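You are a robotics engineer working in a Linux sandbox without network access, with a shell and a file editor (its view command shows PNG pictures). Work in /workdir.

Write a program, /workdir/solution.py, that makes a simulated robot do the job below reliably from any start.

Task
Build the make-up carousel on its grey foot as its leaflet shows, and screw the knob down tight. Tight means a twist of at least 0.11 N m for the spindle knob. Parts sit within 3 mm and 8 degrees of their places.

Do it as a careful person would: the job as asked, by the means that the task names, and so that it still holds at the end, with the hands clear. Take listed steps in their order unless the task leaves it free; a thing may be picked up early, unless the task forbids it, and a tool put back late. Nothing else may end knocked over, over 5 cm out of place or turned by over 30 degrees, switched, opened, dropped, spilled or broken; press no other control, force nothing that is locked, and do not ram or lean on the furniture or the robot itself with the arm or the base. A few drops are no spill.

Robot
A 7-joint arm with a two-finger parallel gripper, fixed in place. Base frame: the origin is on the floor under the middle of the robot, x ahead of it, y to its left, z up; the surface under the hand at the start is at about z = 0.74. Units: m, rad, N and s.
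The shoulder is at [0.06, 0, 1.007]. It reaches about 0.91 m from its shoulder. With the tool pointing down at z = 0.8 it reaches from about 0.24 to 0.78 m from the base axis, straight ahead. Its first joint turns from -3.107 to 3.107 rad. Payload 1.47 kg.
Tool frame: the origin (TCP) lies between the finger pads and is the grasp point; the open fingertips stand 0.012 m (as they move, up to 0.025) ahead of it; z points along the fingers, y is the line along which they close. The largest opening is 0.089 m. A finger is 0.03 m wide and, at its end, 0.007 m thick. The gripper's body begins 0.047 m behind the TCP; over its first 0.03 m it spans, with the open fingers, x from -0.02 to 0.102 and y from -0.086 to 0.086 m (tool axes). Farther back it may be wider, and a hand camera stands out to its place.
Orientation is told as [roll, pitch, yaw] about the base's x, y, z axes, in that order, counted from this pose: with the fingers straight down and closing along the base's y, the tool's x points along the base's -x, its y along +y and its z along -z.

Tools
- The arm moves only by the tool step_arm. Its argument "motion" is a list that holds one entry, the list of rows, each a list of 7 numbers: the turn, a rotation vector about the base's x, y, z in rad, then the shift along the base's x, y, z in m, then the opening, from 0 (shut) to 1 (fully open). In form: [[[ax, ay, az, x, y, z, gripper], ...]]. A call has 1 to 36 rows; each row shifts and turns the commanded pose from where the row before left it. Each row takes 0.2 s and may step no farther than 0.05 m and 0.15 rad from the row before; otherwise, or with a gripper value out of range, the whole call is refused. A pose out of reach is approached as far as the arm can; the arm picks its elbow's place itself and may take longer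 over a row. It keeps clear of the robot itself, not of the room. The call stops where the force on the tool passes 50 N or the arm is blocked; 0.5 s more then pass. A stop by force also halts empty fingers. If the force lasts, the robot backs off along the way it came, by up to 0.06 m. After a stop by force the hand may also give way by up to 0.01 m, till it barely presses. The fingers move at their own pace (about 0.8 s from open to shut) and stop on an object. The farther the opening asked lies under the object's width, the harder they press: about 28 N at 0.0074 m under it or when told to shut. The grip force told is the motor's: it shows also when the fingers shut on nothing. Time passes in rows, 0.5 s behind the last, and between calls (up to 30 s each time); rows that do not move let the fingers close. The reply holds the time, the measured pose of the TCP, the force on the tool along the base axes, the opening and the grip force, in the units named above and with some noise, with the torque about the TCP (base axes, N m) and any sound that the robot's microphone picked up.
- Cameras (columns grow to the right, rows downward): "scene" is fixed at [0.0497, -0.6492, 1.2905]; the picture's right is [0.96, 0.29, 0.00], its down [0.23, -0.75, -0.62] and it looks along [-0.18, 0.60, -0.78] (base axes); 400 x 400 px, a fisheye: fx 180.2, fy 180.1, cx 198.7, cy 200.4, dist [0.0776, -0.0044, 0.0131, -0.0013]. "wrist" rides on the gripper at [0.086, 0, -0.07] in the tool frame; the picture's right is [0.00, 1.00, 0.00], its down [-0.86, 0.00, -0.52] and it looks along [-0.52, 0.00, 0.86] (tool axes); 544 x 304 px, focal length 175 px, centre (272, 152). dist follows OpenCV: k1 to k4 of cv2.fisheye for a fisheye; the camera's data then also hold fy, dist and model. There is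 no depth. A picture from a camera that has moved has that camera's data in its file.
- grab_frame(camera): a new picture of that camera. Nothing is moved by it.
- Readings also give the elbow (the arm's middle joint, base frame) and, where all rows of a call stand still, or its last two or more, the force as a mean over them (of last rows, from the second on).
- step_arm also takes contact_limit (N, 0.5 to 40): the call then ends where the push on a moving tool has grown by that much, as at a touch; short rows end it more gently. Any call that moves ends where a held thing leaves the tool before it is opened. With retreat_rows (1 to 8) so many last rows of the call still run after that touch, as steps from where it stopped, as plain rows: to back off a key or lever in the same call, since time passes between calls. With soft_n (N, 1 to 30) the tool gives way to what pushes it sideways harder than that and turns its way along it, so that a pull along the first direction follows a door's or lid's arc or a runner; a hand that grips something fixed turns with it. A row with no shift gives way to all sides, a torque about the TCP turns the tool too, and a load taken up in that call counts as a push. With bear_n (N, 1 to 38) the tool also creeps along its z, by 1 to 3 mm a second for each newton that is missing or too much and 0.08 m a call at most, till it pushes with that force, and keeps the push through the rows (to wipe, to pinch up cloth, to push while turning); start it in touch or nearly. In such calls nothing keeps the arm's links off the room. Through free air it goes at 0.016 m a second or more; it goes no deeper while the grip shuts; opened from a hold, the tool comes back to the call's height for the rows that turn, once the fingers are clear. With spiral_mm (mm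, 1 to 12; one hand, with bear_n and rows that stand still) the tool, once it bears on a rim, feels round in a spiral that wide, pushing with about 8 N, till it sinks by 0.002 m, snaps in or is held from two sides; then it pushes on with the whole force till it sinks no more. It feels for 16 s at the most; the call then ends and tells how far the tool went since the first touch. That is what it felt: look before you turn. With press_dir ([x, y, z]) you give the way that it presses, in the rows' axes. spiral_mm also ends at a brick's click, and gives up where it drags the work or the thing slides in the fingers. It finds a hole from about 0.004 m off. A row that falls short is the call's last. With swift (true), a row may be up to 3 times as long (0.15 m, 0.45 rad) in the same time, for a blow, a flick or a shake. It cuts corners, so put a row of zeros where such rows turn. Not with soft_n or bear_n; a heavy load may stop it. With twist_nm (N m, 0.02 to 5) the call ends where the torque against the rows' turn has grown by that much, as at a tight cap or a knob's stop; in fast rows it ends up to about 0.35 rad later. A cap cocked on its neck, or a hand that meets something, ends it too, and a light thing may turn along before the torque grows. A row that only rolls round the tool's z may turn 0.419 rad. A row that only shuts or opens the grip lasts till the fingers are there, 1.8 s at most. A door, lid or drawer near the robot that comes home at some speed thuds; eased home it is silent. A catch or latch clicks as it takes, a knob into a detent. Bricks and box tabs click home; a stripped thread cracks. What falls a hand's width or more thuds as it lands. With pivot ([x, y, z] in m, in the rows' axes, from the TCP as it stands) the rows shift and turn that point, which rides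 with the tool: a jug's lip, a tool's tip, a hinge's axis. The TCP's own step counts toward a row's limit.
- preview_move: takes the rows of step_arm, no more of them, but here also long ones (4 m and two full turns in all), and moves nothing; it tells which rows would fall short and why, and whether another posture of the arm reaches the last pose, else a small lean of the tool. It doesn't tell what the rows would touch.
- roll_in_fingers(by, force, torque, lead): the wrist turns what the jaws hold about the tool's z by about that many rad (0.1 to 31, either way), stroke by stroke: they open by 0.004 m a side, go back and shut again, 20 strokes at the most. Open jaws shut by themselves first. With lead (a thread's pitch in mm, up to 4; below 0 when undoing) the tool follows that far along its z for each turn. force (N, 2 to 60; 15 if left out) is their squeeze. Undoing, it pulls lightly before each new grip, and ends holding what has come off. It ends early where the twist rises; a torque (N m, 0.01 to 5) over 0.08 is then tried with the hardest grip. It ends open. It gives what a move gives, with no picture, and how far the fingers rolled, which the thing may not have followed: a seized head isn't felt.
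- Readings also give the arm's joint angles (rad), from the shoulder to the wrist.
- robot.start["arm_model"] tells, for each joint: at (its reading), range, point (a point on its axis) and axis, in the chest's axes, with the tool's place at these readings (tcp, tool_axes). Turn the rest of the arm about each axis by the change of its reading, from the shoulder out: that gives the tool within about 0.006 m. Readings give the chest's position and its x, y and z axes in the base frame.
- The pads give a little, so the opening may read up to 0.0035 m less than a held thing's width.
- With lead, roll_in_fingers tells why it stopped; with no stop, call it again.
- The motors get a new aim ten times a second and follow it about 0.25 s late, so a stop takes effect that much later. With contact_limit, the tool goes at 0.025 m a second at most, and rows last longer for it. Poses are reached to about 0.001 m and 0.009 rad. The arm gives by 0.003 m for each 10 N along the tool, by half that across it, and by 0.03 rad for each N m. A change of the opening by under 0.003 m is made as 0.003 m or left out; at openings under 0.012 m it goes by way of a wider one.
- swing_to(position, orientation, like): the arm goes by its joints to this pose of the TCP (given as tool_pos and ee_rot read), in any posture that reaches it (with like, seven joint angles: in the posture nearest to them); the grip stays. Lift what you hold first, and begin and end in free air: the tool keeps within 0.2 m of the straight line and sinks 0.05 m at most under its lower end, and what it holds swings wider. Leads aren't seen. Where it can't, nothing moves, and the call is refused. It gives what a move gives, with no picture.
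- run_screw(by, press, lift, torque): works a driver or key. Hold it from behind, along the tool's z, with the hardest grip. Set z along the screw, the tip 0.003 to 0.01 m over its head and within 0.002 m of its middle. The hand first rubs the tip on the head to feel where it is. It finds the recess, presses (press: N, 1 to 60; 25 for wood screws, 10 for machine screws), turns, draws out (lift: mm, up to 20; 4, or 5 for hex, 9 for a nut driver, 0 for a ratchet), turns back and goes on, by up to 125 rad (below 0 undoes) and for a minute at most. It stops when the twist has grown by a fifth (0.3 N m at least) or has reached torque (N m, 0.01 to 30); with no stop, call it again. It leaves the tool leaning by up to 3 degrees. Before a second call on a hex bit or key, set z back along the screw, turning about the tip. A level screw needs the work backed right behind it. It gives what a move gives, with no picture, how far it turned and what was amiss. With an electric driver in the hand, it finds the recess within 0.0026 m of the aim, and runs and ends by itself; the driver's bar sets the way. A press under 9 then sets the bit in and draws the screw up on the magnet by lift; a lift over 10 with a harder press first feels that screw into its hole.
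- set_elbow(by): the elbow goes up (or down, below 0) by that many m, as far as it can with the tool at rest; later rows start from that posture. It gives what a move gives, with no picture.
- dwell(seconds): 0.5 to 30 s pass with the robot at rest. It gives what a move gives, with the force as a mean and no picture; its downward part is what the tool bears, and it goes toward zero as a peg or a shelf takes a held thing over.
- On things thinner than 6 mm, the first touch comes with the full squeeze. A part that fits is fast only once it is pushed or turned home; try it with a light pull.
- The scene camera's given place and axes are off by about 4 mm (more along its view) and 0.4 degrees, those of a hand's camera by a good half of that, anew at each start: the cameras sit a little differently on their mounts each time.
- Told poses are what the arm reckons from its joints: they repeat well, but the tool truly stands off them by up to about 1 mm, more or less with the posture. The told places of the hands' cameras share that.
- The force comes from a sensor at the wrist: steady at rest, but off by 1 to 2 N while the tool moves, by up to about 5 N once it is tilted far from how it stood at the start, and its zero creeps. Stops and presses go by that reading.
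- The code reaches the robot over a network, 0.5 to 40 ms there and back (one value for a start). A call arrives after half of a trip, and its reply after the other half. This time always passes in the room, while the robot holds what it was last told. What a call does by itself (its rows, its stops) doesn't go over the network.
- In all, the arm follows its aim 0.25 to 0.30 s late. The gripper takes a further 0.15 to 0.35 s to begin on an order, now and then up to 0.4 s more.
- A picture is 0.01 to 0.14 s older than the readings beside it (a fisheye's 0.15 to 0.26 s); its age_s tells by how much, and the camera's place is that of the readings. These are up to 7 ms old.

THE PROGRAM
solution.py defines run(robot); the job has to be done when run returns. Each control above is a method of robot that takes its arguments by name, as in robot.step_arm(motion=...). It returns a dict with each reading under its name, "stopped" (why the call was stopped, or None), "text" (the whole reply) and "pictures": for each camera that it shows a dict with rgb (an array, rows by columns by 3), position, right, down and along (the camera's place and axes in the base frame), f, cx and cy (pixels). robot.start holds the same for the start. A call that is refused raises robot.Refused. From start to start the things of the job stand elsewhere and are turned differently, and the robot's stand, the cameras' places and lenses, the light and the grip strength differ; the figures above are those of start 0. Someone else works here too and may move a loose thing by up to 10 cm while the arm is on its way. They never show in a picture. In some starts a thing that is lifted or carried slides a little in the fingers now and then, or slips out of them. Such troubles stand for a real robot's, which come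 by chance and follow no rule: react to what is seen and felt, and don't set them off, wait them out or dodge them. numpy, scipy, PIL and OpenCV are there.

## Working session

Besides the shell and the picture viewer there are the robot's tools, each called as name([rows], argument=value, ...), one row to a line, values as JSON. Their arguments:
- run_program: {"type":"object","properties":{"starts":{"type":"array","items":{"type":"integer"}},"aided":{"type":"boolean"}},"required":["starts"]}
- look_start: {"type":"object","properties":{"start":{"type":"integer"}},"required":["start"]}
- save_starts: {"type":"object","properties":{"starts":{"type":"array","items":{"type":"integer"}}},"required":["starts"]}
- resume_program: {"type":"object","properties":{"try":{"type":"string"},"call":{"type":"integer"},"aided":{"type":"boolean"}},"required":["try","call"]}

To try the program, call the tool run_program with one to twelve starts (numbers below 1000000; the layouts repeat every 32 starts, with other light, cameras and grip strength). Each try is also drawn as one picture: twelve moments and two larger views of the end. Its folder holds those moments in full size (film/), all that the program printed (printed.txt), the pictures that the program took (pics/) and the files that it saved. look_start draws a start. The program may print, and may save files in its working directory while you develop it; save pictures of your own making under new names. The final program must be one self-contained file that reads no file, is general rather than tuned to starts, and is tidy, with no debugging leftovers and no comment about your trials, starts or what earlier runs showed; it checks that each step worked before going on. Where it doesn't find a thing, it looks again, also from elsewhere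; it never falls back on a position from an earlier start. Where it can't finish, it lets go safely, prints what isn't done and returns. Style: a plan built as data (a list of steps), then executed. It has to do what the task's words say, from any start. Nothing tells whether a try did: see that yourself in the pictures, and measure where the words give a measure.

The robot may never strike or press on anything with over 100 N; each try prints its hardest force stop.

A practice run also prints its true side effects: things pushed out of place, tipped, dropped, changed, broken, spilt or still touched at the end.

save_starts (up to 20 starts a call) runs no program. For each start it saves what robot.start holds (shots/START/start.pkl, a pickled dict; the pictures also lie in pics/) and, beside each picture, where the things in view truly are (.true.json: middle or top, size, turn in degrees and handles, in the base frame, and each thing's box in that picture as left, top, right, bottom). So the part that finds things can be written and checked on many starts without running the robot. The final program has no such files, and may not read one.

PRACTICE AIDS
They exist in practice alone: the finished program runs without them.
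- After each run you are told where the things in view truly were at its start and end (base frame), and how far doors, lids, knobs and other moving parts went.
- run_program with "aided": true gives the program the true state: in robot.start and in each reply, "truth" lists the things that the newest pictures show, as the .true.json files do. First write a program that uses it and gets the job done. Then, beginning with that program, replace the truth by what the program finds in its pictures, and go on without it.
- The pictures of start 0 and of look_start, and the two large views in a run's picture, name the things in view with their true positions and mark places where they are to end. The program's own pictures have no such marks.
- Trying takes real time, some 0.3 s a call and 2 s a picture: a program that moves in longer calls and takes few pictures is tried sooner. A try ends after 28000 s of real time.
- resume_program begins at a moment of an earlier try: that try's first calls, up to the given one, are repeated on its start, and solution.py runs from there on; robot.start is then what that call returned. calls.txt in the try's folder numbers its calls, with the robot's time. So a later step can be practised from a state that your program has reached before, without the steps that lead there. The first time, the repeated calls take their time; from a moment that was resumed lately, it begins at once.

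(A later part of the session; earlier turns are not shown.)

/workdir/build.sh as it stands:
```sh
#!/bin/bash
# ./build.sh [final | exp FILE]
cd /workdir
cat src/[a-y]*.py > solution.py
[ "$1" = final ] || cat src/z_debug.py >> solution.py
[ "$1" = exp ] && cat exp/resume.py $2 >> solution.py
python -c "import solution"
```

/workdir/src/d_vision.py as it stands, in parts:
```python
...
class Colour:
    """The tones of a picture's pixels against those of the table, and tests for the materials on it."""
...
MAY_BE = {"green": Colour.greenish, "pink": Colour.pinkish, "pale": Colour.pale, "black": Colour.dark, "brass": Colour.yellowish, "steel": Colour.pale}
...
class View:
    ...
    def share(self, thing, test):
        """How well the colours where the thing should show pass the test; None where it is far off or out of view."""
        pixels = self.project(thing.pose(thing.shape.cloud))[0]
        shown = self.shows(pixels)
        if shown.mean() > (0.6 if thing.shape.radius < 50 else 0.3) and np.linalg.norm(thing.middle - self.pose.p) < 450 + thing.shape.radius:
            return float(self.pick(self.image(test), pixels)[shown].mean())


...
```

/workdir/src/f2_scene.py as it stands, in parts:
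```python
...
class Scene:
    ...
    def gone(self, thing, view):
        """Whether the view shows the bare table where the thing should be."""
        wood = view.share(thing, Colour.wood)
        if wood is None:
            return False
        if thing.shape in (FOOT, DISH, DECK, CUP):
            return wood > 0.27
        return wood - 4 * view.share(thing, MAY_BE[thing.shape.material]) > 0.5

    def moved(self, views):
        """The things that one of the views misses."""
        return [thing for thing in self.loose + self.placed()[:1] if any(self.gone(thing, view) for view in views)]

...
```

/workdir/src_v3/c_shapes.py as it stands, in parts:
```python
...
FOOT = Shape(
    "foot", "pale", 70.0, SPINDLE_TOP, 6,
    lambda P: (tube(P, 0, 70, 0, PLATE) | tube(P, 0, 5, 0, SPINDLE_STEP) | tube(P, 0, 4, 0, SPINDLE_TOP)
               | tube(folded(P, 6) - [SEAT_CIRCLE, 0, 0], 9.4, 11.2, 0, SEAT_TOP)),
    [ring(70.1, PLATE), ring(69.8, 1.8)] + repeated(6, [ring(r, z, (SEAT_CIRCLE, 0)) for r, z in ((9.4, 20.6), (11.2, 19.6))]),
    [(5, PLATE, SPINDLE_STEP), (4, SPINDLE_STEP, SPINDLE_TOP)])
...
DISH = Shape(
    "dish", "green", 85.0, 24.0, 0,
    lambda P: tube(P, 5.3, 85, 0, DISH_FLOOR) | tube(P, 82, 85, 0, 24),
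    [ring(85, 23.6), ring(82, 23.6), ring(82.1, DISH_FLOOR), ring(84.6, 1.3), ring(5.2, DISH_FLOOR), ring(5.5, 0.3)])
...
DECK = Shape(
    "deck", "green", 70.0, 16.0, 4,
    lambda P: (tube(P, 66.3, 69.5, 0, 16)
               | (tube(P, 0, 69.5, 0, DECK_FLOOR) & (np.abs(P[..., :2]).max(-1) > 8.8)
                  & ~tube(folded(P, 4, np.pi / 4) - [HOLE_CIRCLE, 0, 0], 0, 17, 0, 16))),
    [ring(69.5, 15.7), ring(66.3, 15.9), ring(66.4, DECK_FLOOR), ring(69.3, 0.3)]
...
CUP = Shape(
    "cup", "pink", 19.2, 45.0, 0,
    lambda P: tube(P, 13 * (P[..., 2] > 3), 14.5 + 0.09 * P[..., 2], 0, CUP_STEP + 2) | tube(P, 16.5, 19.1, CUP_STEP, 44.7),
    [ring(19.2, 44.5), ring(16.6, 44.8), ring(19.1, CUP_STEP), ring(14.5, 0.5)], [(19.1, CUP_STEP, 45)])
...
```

```bash
cd /workdir && sed -n 260,500p src/g_build.py; cat src/z_debug.py; cat exp/resume.py exp/drop1.py; cat dev.py summ.py
```

```text
    def make_room(self, step):
        """Moves the parts away that the finished carousel would hem in."""
        scene = self.scene
        finished = [Thing(later.shape, scene.carousel @ later.seat) for later in PLAN if later.shape in (DISH, DECK)]
        if self.held:
            self.set_down()
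        for thing in list(scene.loose):
            if thing.shape in (COLUMN, COLLAR, KNOB, CUP) and apart(thing.pose.p, scene.carousel.p) < 190:
                if self.best_grasp([thing], more=finished)[0] > 3.4 and self.best_grasp([thing])[0] < np.inf:
                    self.set_aside(thing)

    # -------- putting a part in

    def seats(self, step):
        return [self.scene.carousel @ step.seat @ Pose(step.drop * UP, spin(yaw)) for yaw in same_shape_turns(step.shape)]

    def fetch(self, step):
        """Takes a part in a way that also suits its seat; where there is none, it is first stood elsewhere."""
        things = [thing for thing in self.scene.loose if thing.shape is step.shape]
        if not things:
            raise Trouble(f"no {step.shape.name} is to be seen")
        pitches = PITCHES[:1] if step.shape is KNOB else PITCHES
        cost, thing, tool = self.best_grasp(things, self.seats(step), pitches)
        if cost == np.inf:
            self.set_aside(self.best_grasp(things)[1] or things[0])
            thing = self.scene.loose[-1]
            tool = self.best_grasp([thing], self.seats(step), pitches)[2]
        self.take(thing, tool)

    def insert(self, step):
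        """Carries the held part over its seat and lowers it in; gives the seat in the carousel's axes."""
        arm, scene, shape = self.arm, self.scene, step.shape
        cost, index = self.seat_cost(scene.room(), self.held, self.seats(step))
        self.note("seat cost", cost)
        if cost == np.inf:
            raise Trouble(f"the {shape.name} cannot be put in as it is held")
        seat = step.seat @ Pose(R=spin(same_shape_turns(shape)[index]))

        def tool(height, out=0.0, across=0.0, yaw=0.0):
            return scene.carousel @ seat @ Pose([out, across, height], spin(yaw)) @ self.held.pose.inverse()

        high = CARRY_HEIGHT + 15 - seat.p[2]
        self.travel(tool(high).shifted(tool(high).R[:, 1] * np.sign(self.held.pose.p[1]) * 1.3 * GRIPS[shape].rim))
        view = self.look()
        self.check_hold(view)
        self.measure_carousel(view)
        arm.go_straight(tool(high))
        for out, across, yaw in step.tries:
            def way(height):
                return tool(height, out + step.out * (height > 25), across, yaw)

            arm.go_straight(way(max(step.entry, step.drop) + 18), 30.0)
            self.check_hold(self.look())
            arm.go_straight(way(max(step.entry, step.drop) + 18))
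            left = self.lower(way, step)
            self.note("lowered", left)
            if left < step.drop + step.doubt:
                return seat
            arm.follow(line(arm.aim, way(step.entry + 18), 8.0))
            self.check_opening()
        raise Trouble(f"the {shape.name} does not go in")

    def lower(self, way, step):
        """Lowers the part, giving way sideways where it rubs; tells how far it then is above its seat."""
        arm, rested, given = self.arm, self.arm.force, np.zeros(3)
        levels = [level for level in (step.entry - 7, step.entry - 22, 26, 24) if step.drop + 10 < level < step.entry]
        for level in sorted(levels, reverse=True) + [step.drop - 1.0 * (step.drop == 0)]:
            for catch in range(6):
                reached = arm.feel(way(level).shifted(given), step.push * (1 + 0.35 * catch), 2.0 if level < 12 or level > step.entry - 23 else 4.0)
                arm.rest()
                left, push = arm.pose.p[2] - way(0).p[2], arm.force - rested
                self.note("  level", level, reached, left, push, arm.reply["torque"])
                self.check_opening()
                if np.hypot(*push[:2]) > 1.0:
                    given += np.clip(0.18 * push, -1, 1) * [1, 1, 0]
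                if reached or left < step.drop + 0.8:
                    break
                if left > step.entry - 2.5 or catch == (2 if left < step.drop + step.doubt else 5):
                    return left
        return left

    def put_in(self, step):
        if not self.held:
            self.fetch(step)
        seat = self.insert(step)
        if step.shape is KNOB:
            self.start_thread()
        self.let_go()
        self.scene.built.append(Thing(step.shape, seat))
        self.inspect(step)

    def inspect(self, step):
        scene = self.scene
        if step.shape is BALL:
            self.note("seated", self.look())
            return
        self.arm.jaws = 70.0
        self.travel(Pose(scene.carousel.p + 200 * UP, hand_axes(heading_and_lean(self.arm.aim.R)[0])))
        view = self.look()
        self.measure_carousel(view)
        *rest, part = scene.placed()
        lifts = np.arange(-6, 25, 0.5)
        merits = height_merits(view, part, rest, lifts)
        (move,), (support,) = fit([view], [[part]], (2, 2, 3, 0.05, 0.05, 0.1), rest)
        self.note("seated", part.carried_by(part.pose.inverse() @ move), support, lifts[merits.argmax()], merits.max(), merits[np.abs(lifts) < 1.6].max())

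    # -------- the knob

    def turned_about_spindle(self, angle):
        axis = Pose(self.scene.carousel.p)
        return (axis @ Pose(R=spin(-angle)) @ axis.inverse() @ self.arm.aim).raised(-angle * THREAD_PITCH / (2 * np.pi))

    def start_thread(self):
        self.arm.follow([self.turned_about_spindle(0.1 * k) for k in range(1, 9)], twist_nm=0.08)

    def screw_down(self, step):
        """Runs the knob down its thread, then tightens it while bearing on it, so that the foot does not turn along."""
        arm, knob, grip = self.arm, self.scene.built[-1], GRIPS[KNOB]
        arm.jaws = grip.width + 12
        hold = next(grasps(knob.carried_by(self.scene.carousel), 0.0)).p
        tool = Pose(hold, hand_axes(azimuth(hold) + np.pi))
        self.travel(tool.raised(25))
        arm.go_straight(tool.raised(25))
        if not arm.feel(tool, 5.0):
            raise Trouble("something is in the way of the fingers at the knob")
        for _ in range(6):
            arm.note(self.robot.roll_in_fingers(by=12.0, force=15.0, torque=0.06, lead=THREAD_PITCH))
            arm.aim, arm.jaws = arm.pose, arm.opening
            self.note("rolled", arm.reply["stopped"], arm.reply["fingers rolled"], arm.pose.p, arm.twist)
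            knob.pose = knob.pose.at_height(max(step.seat.p[2], knob.pose.p[2] - arm.reply["fingers rolled"] * THREAD_PITCH / (2 * np.pi)))
            if arm.reply["stopped"]:
                break
        arm.go_straight(Pose(arm.aim.p, tool.R))
        slack = arm.reply["torque"][2]
        arm.set_jaws(grip.width - grip.squeeze)
        self.note("gripped knob", arm.opening, arm.force, arm.reply["torque"])
        twists = [0.0]
        for _ in range(16):
            arm.follow([self.turned_about_spindle(0.01 * min(k, 5)) for k in range(1, 9)], bear_n=14.0)
            arm.aim = arm.pose
            twists.append(arm.reply["torque"][2] - slack)
            self.note("turned", arm.reply["stopped"], arm.twist, arm.force, arm.reply["torque"], arm.pose.p)
            if twists[-1] > 0.24 or min(twists[-2:]) > 0.155:
                break
        else:
            raise Trouble("the knob does not get tight")
        arm.set_jaws(grip.width + 12)
        arm.go_straight(arm.aim.raised(30), 10.0)
        knob.pose = step.seat
        self.inspect(step)

    # -------- when a step fails

    def recover(self, failures):
        """Gets clear of the work and looks at everything anew."""
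        arm, scene = self.arm, self.scene
        arm.aim = arm.pose
        if self.held and not self.holds():
            self.note("LOST", self.held, arm.pose, self.look())
            self.held = None
        if not self.held:
            arm.set_jaws(min(FULL_OPENING, max(arm.jaws, arm.opening + 10)))
        arm.follow(line(arm.aim, arm.aim.raised(40), 8.0))
        if self.held and failures % 2:
            self.set_down()
        if self.held:
            views = []
            for angle in (np.pi, 1.4 * np.pi):
                self.travel(Pose(scene.carousel.p + 290 * UP, hand_axes(azimuth(scene.carousel.p) + angle)))
                views.append(self.look())
            scene.find_carousel(views)
        elif scene.ground is not None:
            self.survey()

    def carry_out(self, step):
        for failures in range(-1, 4):
            try:
                if failures >= 0:
                    self.recover(failures)
                step.action(self, step)
                return True
            except (Trouble, self.robot.Refused) as trouble:
                self.note("TROUBLE", trouble)
        return False


class Step(NamedTuple):
    title: str
    action: Callable
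    shape: Shape = None
    seat: Pose = None  # the part's place in the carousel's axes
    entry: float = 0.0  # how far above its seat the part first meets something
    push: float = 6.0  # the force at which lowering stops, N
    doubt: float = 2.5  # a part that stands firm no higher than this above its seat is let go and looked at
    drop: float = 0.0  # how far above its seat it is let go
    out: float = 0.0  # how far outward it is held while it enters
    tries: tuple = ((0, 0, 0), (0, 0, 0), (1.6, 0, 0), (-1.6, 0, 0), (0, 1.6, 0), (0, -1.6, 0))  # shifts and turns to try, in this order


def round_the_axis(count, radius, z, first=0.0):
    return [Pose(R=spin(first + k * 2 * np.pi / count)) @ Pose([radius, 0, z]) for k in range(count)]


SIDEWAYS = tuple((0, across, 0) for across in (0, 0.8, -0.8, 0, 1.6, -1.6, 2.4, -2.4))
PLAN = [
    Step("find the foot", Builder.find_foot),
    Step("find the parts", Builder.take_stock),
    Step("make room round the foot", Builder.make_room),
    *[Step(f"ball {k + 1} into its seat", Builder.put_in, BALL, seat, push=4, doubt=6, drop=11.5) for k, seat in enumerate(round_the_axis(6, SEAT_CIRCLE, 12))],
    Step("dish over the spindle", Builder.put_in, DISH, Pose(28 * UP), entry=116, push=8, doubt=12),
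    Step("column over the spindle", Builder.put_in, COLUMN, Pose(32 * UP), entry=112, push=7, doubt=16),
    *[Step(f"divider {k + 1} into its groove", Builder.put_in, DIVIDER, seat, entry=85.4, push=5, doubt=17.5, out=1.3, tries=SIDEWAYS)
      for k, seat in enumerate(round_the_axis(4, 45.7, 32))],
    Step("deck onto the column", Builder.put_in, DECK, Pose(117 * UP), entry=27, push=5),
    Step("collar over the spindle", Builder.put_in, COLLAR, Pose(123 * UP), entry=21, doubt=5),
    Step("knob onto the spindle", Builder.put_in, KNOB, Pose(141.3 * UP), entry=3, push=5, doubt=2),
    Step("screw the knob down tight", Builder.screw_down, KNOB, Pose(134 * UP)),
    *[Step(f"cup {k + 1} into its hole", Builder.put_in, CUP, seat, entry=20, push=2.5, doubt=2, drop=15.5)
      for k, seat in enumerate(round_the_axis(4, HOLE_CIRCLE, 101.5, np.pi / 4))],
]


def run(robot):
    builder = Builder(robot)
    for step in PLAN:
        builder.note("STEP", step.title)
        if not builder.carry_out(step):
            print("not done:", step.title)
            break
    builder.overview(380, azimuth(builder.scene.carousel.p))


# ---- development only
import pickle, time, traceback, sys
np.set_printoptions(suppress=True, precision=2, linewidth=200)
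SHOTS = []
STOP_ON_LOSS = True
NAMES = {shape.name: shape for shape in KIT}
def _fmt(x):
    if isinstance(x, Thing): return f"{x.shape.name} {_fmt(x.pose)}"
    if isinstance(x, Pose): return f"{x.p.round(2)} r{turn_vector(x.R).round(3).tolist()}"
    if isinstance(x, View) or (isinstance(x, list) and x and isinstance(x[0], View)): return ""
    if isinstance(x, (float, np.floating)): return f"{x:.2f}"
    return str(x)
def _truth(b, shape, near):
    T = [t for t in (getattr(b, 'truth', None) or []) if t['name'].split()[-1] == shape.name]
    if not T: return ""
    c = near(shape.height / 2 * UP)
    t = min(T, key=lambda t: np.linalg.norm(1000 * np.array(t['centre']) - c))
    return f" | err {(c - 1000 * np.array(t['centre'])).round(1)} yaw {np.degrees(wrap(near.yaw - np.radians(t['yaw']), 2 * np.pi / shape.order)) if shape.order else 0:.0f} tilt {t['tilt']}"
def _note(b, *what):
    extra, s = "", b.scene
    if what[0] == "sight": extra = _truth(b, what[1].shape, what[1].pose)
    if what[0] in ("gripped", "hold"): extra = _truth(b, what[1].shape, b.arm.pose @ what[1].pose)
    if what[0] == "carousel": extra = _truth(b, COLUMN if s.has(COLUMN) else FOOT, what[1] @ Pose(32 * UP * s.has(COLUMN)))
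    if what[0] == "seated": extra = _truth(b, s.built[-1].shape, s.carousel @ s.built[-1].pose)
    if what[0] == "surveyed":
        extra = f"missing { {k.name: s.missing(k) for k in KIT if s.missing(k)} } moved {[t.shape.name for t in s.moved(what[1])]} carousel {_fmt(s.carousel)}"
        MAPS.append((len(SHOTS), s.ground.astype(np.uint16), s.table.astype(bool), s.grid.corner))
    if what[0] == "LOST": b.lost = what[1].shape.name
    if what[0] == "TROUBLE": extra = " || " + str([l for l in b.arm.reply["text"].splitlines() if "reach" in l or "stop" in l])[:200]
    LOG.write(f"[{b.arm.reply['clock']:.0f} #{len(SHOTS) - 1} c{CALLS[0]}] " + " ".join(map(_fmt, what)) + extra + "\n"); LOG.flush()
    if what[0] == "surveyed" and getattr(b, "lost", None):
        name, b.lost = b.lost, None
        b.note("LIES", name, {(tuple(t['centre']), t['tilt'], t['yaw']) for x in SHOTS[-11:] for t in x['truth'] or [] if t['name'].endswith(name)})
        if STOP_ON_LOSS and s.missing(NAMES[name]): raise SystemExit
Builder.note = _note
MAPS = []
def _picture(b):
    r = b.robot.grab_frame(camera="wrist"); b.truth = r.get("truth")
    f = sys._getframe(1); tag = []
    while f and f.f_code.co_name != "carry_out": tag.append(f.f_code.co_name); f = f.f_back
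    SHOTS.append(dict(pic=r["pictures"]["wrist"], truth=b.truth, tag=tag[:4], call=CALLS[0], reply={k: v for k, v in {**b.arm.reply, **r}.items() if k not in ("truth", "pictures", "text")}, state=_state(b)))
    return {**b.arm.reply, "pictures": r["pictures"]}
def _state(b):
    P = lambda p: (p.p.copy(), p.R.copy()); s = b.scene
    if not hasattr(b, "camera"): return None
    return dict(carousel=s.carousel and P(s.carousel), built=[(t.shape.name, P(t.pose)) for t in s.built], loose=[(t.shape.name, P(t.pose)) for t in s.loose],
                held=b.held and (b.held.shape.name, P(b.held.pose)), seat=P(b.camera.seat), wood=b.camera.wood, jaws=b.arm.jaws)
Builder.picture = _picture
_init = Builder.__init__
def _new(b, robot):
    global B
    B = b; _init(b, robot)
Builder.__init__ = _new
CALLS = [0]
class _Counting:
    def __init__(self, robot): self.robot = robot
    def __getattr__(self, name):
        value = getattr(self.robot, name)
        if name in ("start", "Refused"): return value
        def call(**kw):
            try: r = value(**kw)
            except self.robot.Refused as e: LOG.write(f"   refused {name} {np.round(kw['position'], 2) if name == 'swing_to' else ''} {str(e)[-60:]}\n"); raise
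            CALLS[0] += 1
            if r.get("sound") or "sound" in r.get("text", ""): LOG.write(f"   SOUND c{CALLS[0]} {[l for l in r['text'].splitlines() if 'sound' in l]}\n")
            return r
        return call
_run = run
def run(robot):
    global LOG
    LOG = open("log.txt", "w"); t0 = time.process_time()
    try: _run(_Counting(robot))
    except BaseException: print(traceback.format_exc()[-40:]); LOG.write(traceback.format_exc())
    LOG.write(f"cpu {time.process_time() - t0:.0f}\n")
    pickle.dump(dict(shots=SHOTS, maps=MAPS), open("shots.pkl", "wb"))

def revive(robot, run, shot):
    D = pickle.load(open(f"/workdir/runs/{run}/shots.pkl", "rb")); st = D["shots"][shot]["state"]
    b = Builder(robot); names = {**NAMES, "foot": FOOT}; s = b.scene
    T = lambda x: Thing(names[x[0]], Pose(*x[1]))
    s.carousel, s.built, s.loose, b.held = Pose(*st["carousel"]), [T(x) for x in st["built"]], [T(x) for x in st["loose"]], st["held"] and T(st["held"])
    b.camera.seat, b.camera.wood = Pose(*st["seat"]), st["wood"]
    _, ground, table, corner = [m for m in D["maps"] if m[0] <= shot + 1][-1]
    s.grid = Grid(corner + 720, 720, 2.0); s.ground, s.table, b.surveys = ground.astype(np.float32), table.astype(np.float32), 1
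    b.arm.jaws = st["jaws"]
    return b
def tr(b, name, near):
    T = [t for t in b.arm.reply.get("truth") or b.truth or [] if t['name'].split()[-1] == name]
    return min(T, key=lambda t: np.linalg.norm(1000 * np.array(t['centre']) - near), default=None)
def _run(robot):
    global CARRY_STRIDE, CLEARANCE
    b = Builder(robot); s, arm = b.scene, b.arm
    for step in PLAN[:2]: b.carry_out(step)
    rng = np.random.default_rng(int(abs(s.carousel.p[0])))
    go = arm.go
    for k, shape in enumerate([BALL, BALL, BALL, BALL, DIVIDER, DIVIDER, CUP, CUP, KNOB, COLLAR, COLUMN, DECK, DISH]):
        step = next(x for x in PLAN if x.shape is shape)
        try:
            things = [t for t in s.loose if t.shape is shape]
            cost, thing, tool = b.best_grasp(things)
            if thing is None: continue
            b.take(thing, tool)
            high = rng.random() < 0.35
            CARRY_STRIDE, CLEARANCE = (45.0, 28.0) if high else (22.0, 28.0)
            if high: arm.go_straight(arm.aim.raised(150))
            def dropping(poses):
                if len(poses) < 4 or apart(poses[0].p, poses[-1].p) < 30: return go(poses)
                poses = poses[:34]; rows = arm.rows(poses); n = int(rng.uniform(0.1, 0.6) * len(poses))
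                for row in rows[0][n:]: row[-1] = min(1, (GRIPS[shape].width + 12) / FULL_OPENING)
                arm.note(robot.step_arm(motion=rows)); arm.aim, arm.jaws = arm.pose, GRIPS[shape].width + 12
                b.at = (poses[min(n + 3, len(poses) - 1)] @ b.held.pose).p; b.held = None; raise Trouble("dropped")
            arm.go = dropping
            b.travel(Pose(s.carousel.p + 190 * UP, arm.aim.R) if False else standing(s.carousel.p, thing.pose.yaw, TABLE + 190) @ b.held.pose.inverse())
        except Trouble as e:
            arm.go = go
            if str(e) != "dropped": b.note("TROUBLE", e); b.held = None; arm.set_jaws(60); arm.follow(line(arm.aim, arm.aim.raised(100))); continue
        arm.go = go
        if b.held: b.set_down(); continue
        robot.dwell(seconds=3); arm.jaws = FULL_OPENING
        arm.follow(line(arm.aim, arm.aim.at_height(1000)))
        side = azimuth(b.at); arm.swing(polar(np.clip(apart(b.at, SHOULDER), 330, 600), side, 990, hand_axes(side + np.pi))); b.look()
        known = [t.middle for t in s.things() if t.shape is shape] + getattr(b, "old", [])
        T = [t for t in b.truth if t['name'].endswith(shape.name) and all(np.linalg.norm(1000 * np.array(t['centre']) - c) > 12 for c in known)]
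        b.old = getattr(b, "old", []) + [1000 * np.array(t['centre']) for t in T]
        b.note("LIES", shape.name, "high" if high else "low", "from h", b.at[2] - TABLE, [(round(apart(1000 * np.array(t['centre']), b.at)), round(1000 * t['centre'][2] - TABLE), t['tilt']) for t in T])
        if k in (5, 9, 12):
            keep = list(s.loose); b.survey(); s.loose = [t for t in s.loose if t in keep]
import pickle, glob, json, numpy as np, cv2
def surveys():
    out={}
    for f in sorted(glob.glob('runs/007_start[237]/survey.pkl')+glob.glob('runs/008_*/survey.pkl')):
        out[int(f.split('start')[1].split('/')[0])]=pickle.load(open(f,'rb'))
    return out
def truth(s,S):
    T={}
    L=[t for x in S for t in x['truth']]
    for c in ['wrist','scene']: L+=json.load(open(f'shots/{s}/pics/000_{c}.true.json'))['things']
    for t in L: T[(t['name'].split()[-1],tuple(t['centre']))]=t
    by={}
    for (n,c),t in T.items(): by.setdefault(n,[]).append(np.r_[np.array(c)*1000,np.radians(t['yaw'])])
    return by
def sheet(ims,cols,name,scale=1):
    ims=list(ims)
    while len(ims)%cols: ims.append(ims[0]*0)
    im=np.vstack([np.hstack(ims[i:i+cols]) for i in range(0,len(ims),cols)])
    if scale!=1: im=cv2.resize(im,None,fx=scale,fy=scale,interpolation=cv2.INTER_AREA if scale<1 else cv2.INTER_CUBIC)
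    cv2.imwrite(name,im)
def load(files='a_base c_shapes d_vision', subs=()):
    src=''.join(open(f'src/{f}.py').read() for f in files.split())
    for a,b in subs:
        assert a in src, a
        src=src.replace(a,b)
    ns={}; exec(compile(src,'sol','exec'),ns); return ns
def as_reply(x): return dict(x['reply'],pictures=dict(wrist=x['pic']))
def views_of(ns,S):
    cam=ns['Camera'](as_reply(S[0]))
    for x in S[:8]: cam.learn_wood(x['pic']['rgb'])
    return cam,[ns['View'](as_reply(x),cam) for x in S]
def overlay(ns,view,bodies,size=440,label='',others=(),pad=14):
    T=ns['traces']([view],[ns['Thing'](s,p) for s,p in bodies],others); U=[view.project(t.points)[0] for t in T]
    col=np.concatenate([t.sides.sum(0) for t in T]) if T else [0,0]
    u=np.vstack(U) if U else np.array([[200,100.],[340,240]])
    lo=u.min(0);hi=u.max(0);c=(lo+hi)/2;k=(size-20)/((hi-lo).max()+pad)
    M=np.array([[k,0,size/2-k*c[0]],[0,k,size/2-k*c[1]]]); im=cv2.warpAffine(view.rgb[...,::-1],M,(size,size),flags=cv2.INTER_CUBIC)
    for x,q in zip((u-c)*k+size/2,col): cv2.circle(im,tuple(np.round(x*8).astype(int)),9,[(0,0,0),(0,0,255),(255,0,0)][q],-1,cv2.LINE_AA,3)
    cv2.putText(im,label,(5,15),0,.5,(0,0,255)); return im

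def shots(run):
    return pickle.load(open(glob.glob(f'runs/{run}/shots.pkl')[0],'rb'))
def restore(ns,shot,first):
    """camera and view for a saved shot"""
    cam=ns['Camera'](as_reply(first))
    st=shot['state']
    if st: cam.seat=ns['Pose'](*st['seat']); cam.wood=st['wood']
    return cam
def view_at(ns,S,k,cam=None):
    return ns['View'](as_reply(S[k]),cam or restore(ns,S[k],S[0]))
def true_things(shot,name=None):
    return [(t['name'].split()[-1],1000*np.array(t['centre']),t) for t in shot['truth'] or [] if name is None or t['name'].split()[-1]==name]
def true_bodies(ns,shot):
    """upright true things as (shape,pose)"""
    out=[]; SH={ns[n].name:ns[n] for n in 'FOOT BALL DISH COLUMN DIVIDER DECK COLLAR KNOB CUP'.split()}
    for n,c,t in true_things(shot):
        if n in SH and (t['tilt']<3 or n=='ball'):
            s=SH[n]; z=c[2]-s.height/2
            if abs(z-740)<1.2: z=740
            out.append((s,ns['standing'](c,np.radians(t['yaw'])*(s.order>0),z)))
    return out
def splat(ns,v,bodies):
    depth=np.full(v.rgb.shape[:2],1e4,np.float32); lab=np.full(depth.shape,-1)
    for i,(s,p) in enumerate(bodies):
        u,d=v.project(p(s.cloud)); u=np.round(u).astype(int); ok=(u[:,0]>=0)&(u[:,0]<544)&(u[:,1]>=0)&(u[:,1]<304)&(d>20)
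        if not ok.any(): continue
        D=np.full(depth.shape,1e4,np.float32); np.minimum.at(D,(u[ok,1],u[ok,0]),d[ok])
        k=int(2*175/np.median(d[ok])*1.3)+2; D=cv2.morphologyEx(D,cv2.MORPH_OPEN,np.ones((k|1,k|1),np.uint8))
        lab[D<depth]=i; depth=np.minimum(depth,D)
    return lab

def survey_sets(ns):
    """yields (name, views, truth dict name->list of xyz yaw)"""
    for s,S in surveys().items():
        cam,V=views_of(ns,S[:8]); ns['fit'](V,[],reaches=(7,6,5,4,3,2,1.5),camera_slack=(3,3,3,1e-6,1e-6,1e-6)) if V[0].opening>85 else None
        yield f'old{s}',V,truth(s,S)
    for f in sorted(glob.glob('runs/02[148]*/shots.pkl')+glob.glob('runs/0[3-9]*/shots.pkl')):
        S=pickle.load(open(f,'rb'))['shots']; ks=[k for k,x in enumerate(S) if 'survey' in x['tag']][:11]
        if len(ks)<11 or not S[ks[0]]['truth'] or f[5:8] in ('020',): continue
        cam=restore(ns,S[-1],S[0]); cam.seat=ns['Pose'](); V=[ns['View'](as_reply(S[k]),cam) for k in ks]
        ns['fit'](V,[],reaches=(7,6,5,4,3,2,1.5),camera_slack=(3,3,3,1e-6,1e-6,1e-6))
        T={}
        for k in ks:
            for n,c,t in true_things(S[k]): T[(n,tuple(np.round(c/4)))]=np.r_[c,np.radians(t['yaw'])]
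        by={}
        for (n,_),x in T.items(): by.setdefault(n,[]).append(x)
        del S
        yield f[5:-10],V,by

def saved_surveys(ns,only=None):
    for name,V,C,T in pickle.load(open('data/surveys.pkl','rb')):
        if only and name not in only: continue
        cam=object.__new__(ns['Camera']); cam.mount,cam.seat,cam.wood=ns['Pose'](*C['mount']),ns['Pose'](*C['seat']),C['wood']; out=[]
        for x in V:
            tool=ns['Pose'](*x['tool']); c=tool@cam.mount
            pic=dict(rgb=x['rgb'],f=x['focal'],cx=x['centre'][0]+.5,cy=x['centre'][1]+.5,position=c.p/1000,right=c.R[:,0],down=c.R[:,1],along=c.R[:,2])
            out.append(ns['View'](dict(pictures=dict(wrist=pic),opening=x['opening']/1000,tool_pos=tool.p/1000,ee_rot=[0,0,0]),cam))
        yield name,out,T
import sys,glob,re
for f in sorted(glob.glob(f'runs/{sys.argv[1]}*/log.txt'),key=lambda f:int(f.split('start')[1].split('/')[0])):
    L=open(f).read().splitlines(); print('==',f[5:-8]); step=''; low=[]
    for l in L:
        if ' STEP ' in l: step=' '.join(l.split('STEP')[1].split()[:2]); low=[]
        if ' lowered ' in l:
            low.append(l.split()[-1])
            if len(low)>1: print('  ',step,'| retry',low[-2:])
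        if "SOUND" in l or 'TROUBLE' in l or 'LOST' in l or 'LIES' in l or (' surveyed ' in l and 'missing {} moved []' not in l) or l.startswith(('<run','Type','Value','Index','Attr','Key','Name')): print('  ',step,'|',l[:400 if 'LIES' in l else 130])
    print('   last:',step,L[-2][:20],L[-1])
```

```bash
cd /workdir && python - <<'E'
import re
s=open('src/f2_scene.py').read()
old=s[s.index('        wood = view.share(thing, Colour.wood)'):s.index('    def moved(')]
new='''        wood, material = view.share(thing, Colour.wood), view.share(thing, MAY_BE[thing.shape.material])
        if wood is None:
            return False
        return min(wood, 1.05 - material) > 0.27 if thing.shape in (FOOT, DISH, DECK, CUP) else wood - 4 * material > 0.5

'''
open('src/f2_scene.py','w').write(s.replace(old,new))
E
./build.sh; cat t18.py | head -30; ls runs | tail -20; df -h /workdir | tail -1
```

```text
import dev,numpy as np,cv2,sys,glob,pickle
ns=dev.load('a_base b_arm c_shapes d_vision e_scene f1_grasp f2_scene'); globals().update({k:v for k,v in ns.items() if not k.startswith('__')})
np.set_printoptions(suppress=True,precision=2,linewidth=200)
rng=np.random.default_rng(0); R={}
def add(V,B):
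    for v in V:
        for s,p in B:
            if p.p[2]>750: continue
            t=Thing(s,p); w=v.share(t,Colour.wood)
            if w is not None: R.setdefault(s.name,[[],[]])[0].append((w,v.share(t,MAY_BE[s.material])))
            if s is DIVIDER: continue
            for _ in range(3):
                q=p.shifted(rng.uniform(30,100)*toward(rng.uniform(0,7)))
                if all(apart(q.p,b.p)>s.radius+a.radius+4 for a,b in B):
                    t=Thing(s,q); w=v.share(t,Colour.wood)
                    if w is not None: R.setdefault(s.name,[[],[]])[1].append((w,v.share(t,MAY_BE[s.material])))
SH={k.name:k for k in [*KIT,FOOT]}
for name,V,T in dev.saved_surveys(ns):
    B=[(SH[n],standing(x,x[3],745 if n=='divider' else 740)) for n,L in T.items() if n in SH and len(L)<=KIT.get(SH[n],1) for x in L]
    add(V,B)
for f in ['021_start2','021_start3','021_start4','021_start1','024_start1','028_start0','028_start14','028_start2','028_start27']:
    S=dev.shots(f)['shots']
    for k,x in enumerate(S):
        if 'take' in x['tag'] and x['state'] and not x['state']['held']: add([dev.view_at(ns,S,k)],dev.true_bodies(ns,x))
for n,(a,b) in R.items():
    a,b=np.array(a),np.array(b or [(0,0)])
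    print(n,len(a),'wood true',np.percentile(a[:,0],[50,90,99,100]),'gone',np.percentile(b[:,0],[10,25,50]),'| mat true',np.percentile(a[:,1],[0,1,10,50]),'gone',np.percentile(b[:,1],[50,75,90]))
021_start2
021_start3
021_start4
023_start1
023_start3
024_start1
025_start1
026_start1
027_start1
028_start0
028_start14
028_start2
028_start27
029_start0
029_start1
029_start2
029_start3
030_start5
030_start6
030_start9
/dev/vda        252G  3.7G   78G   5% /
```

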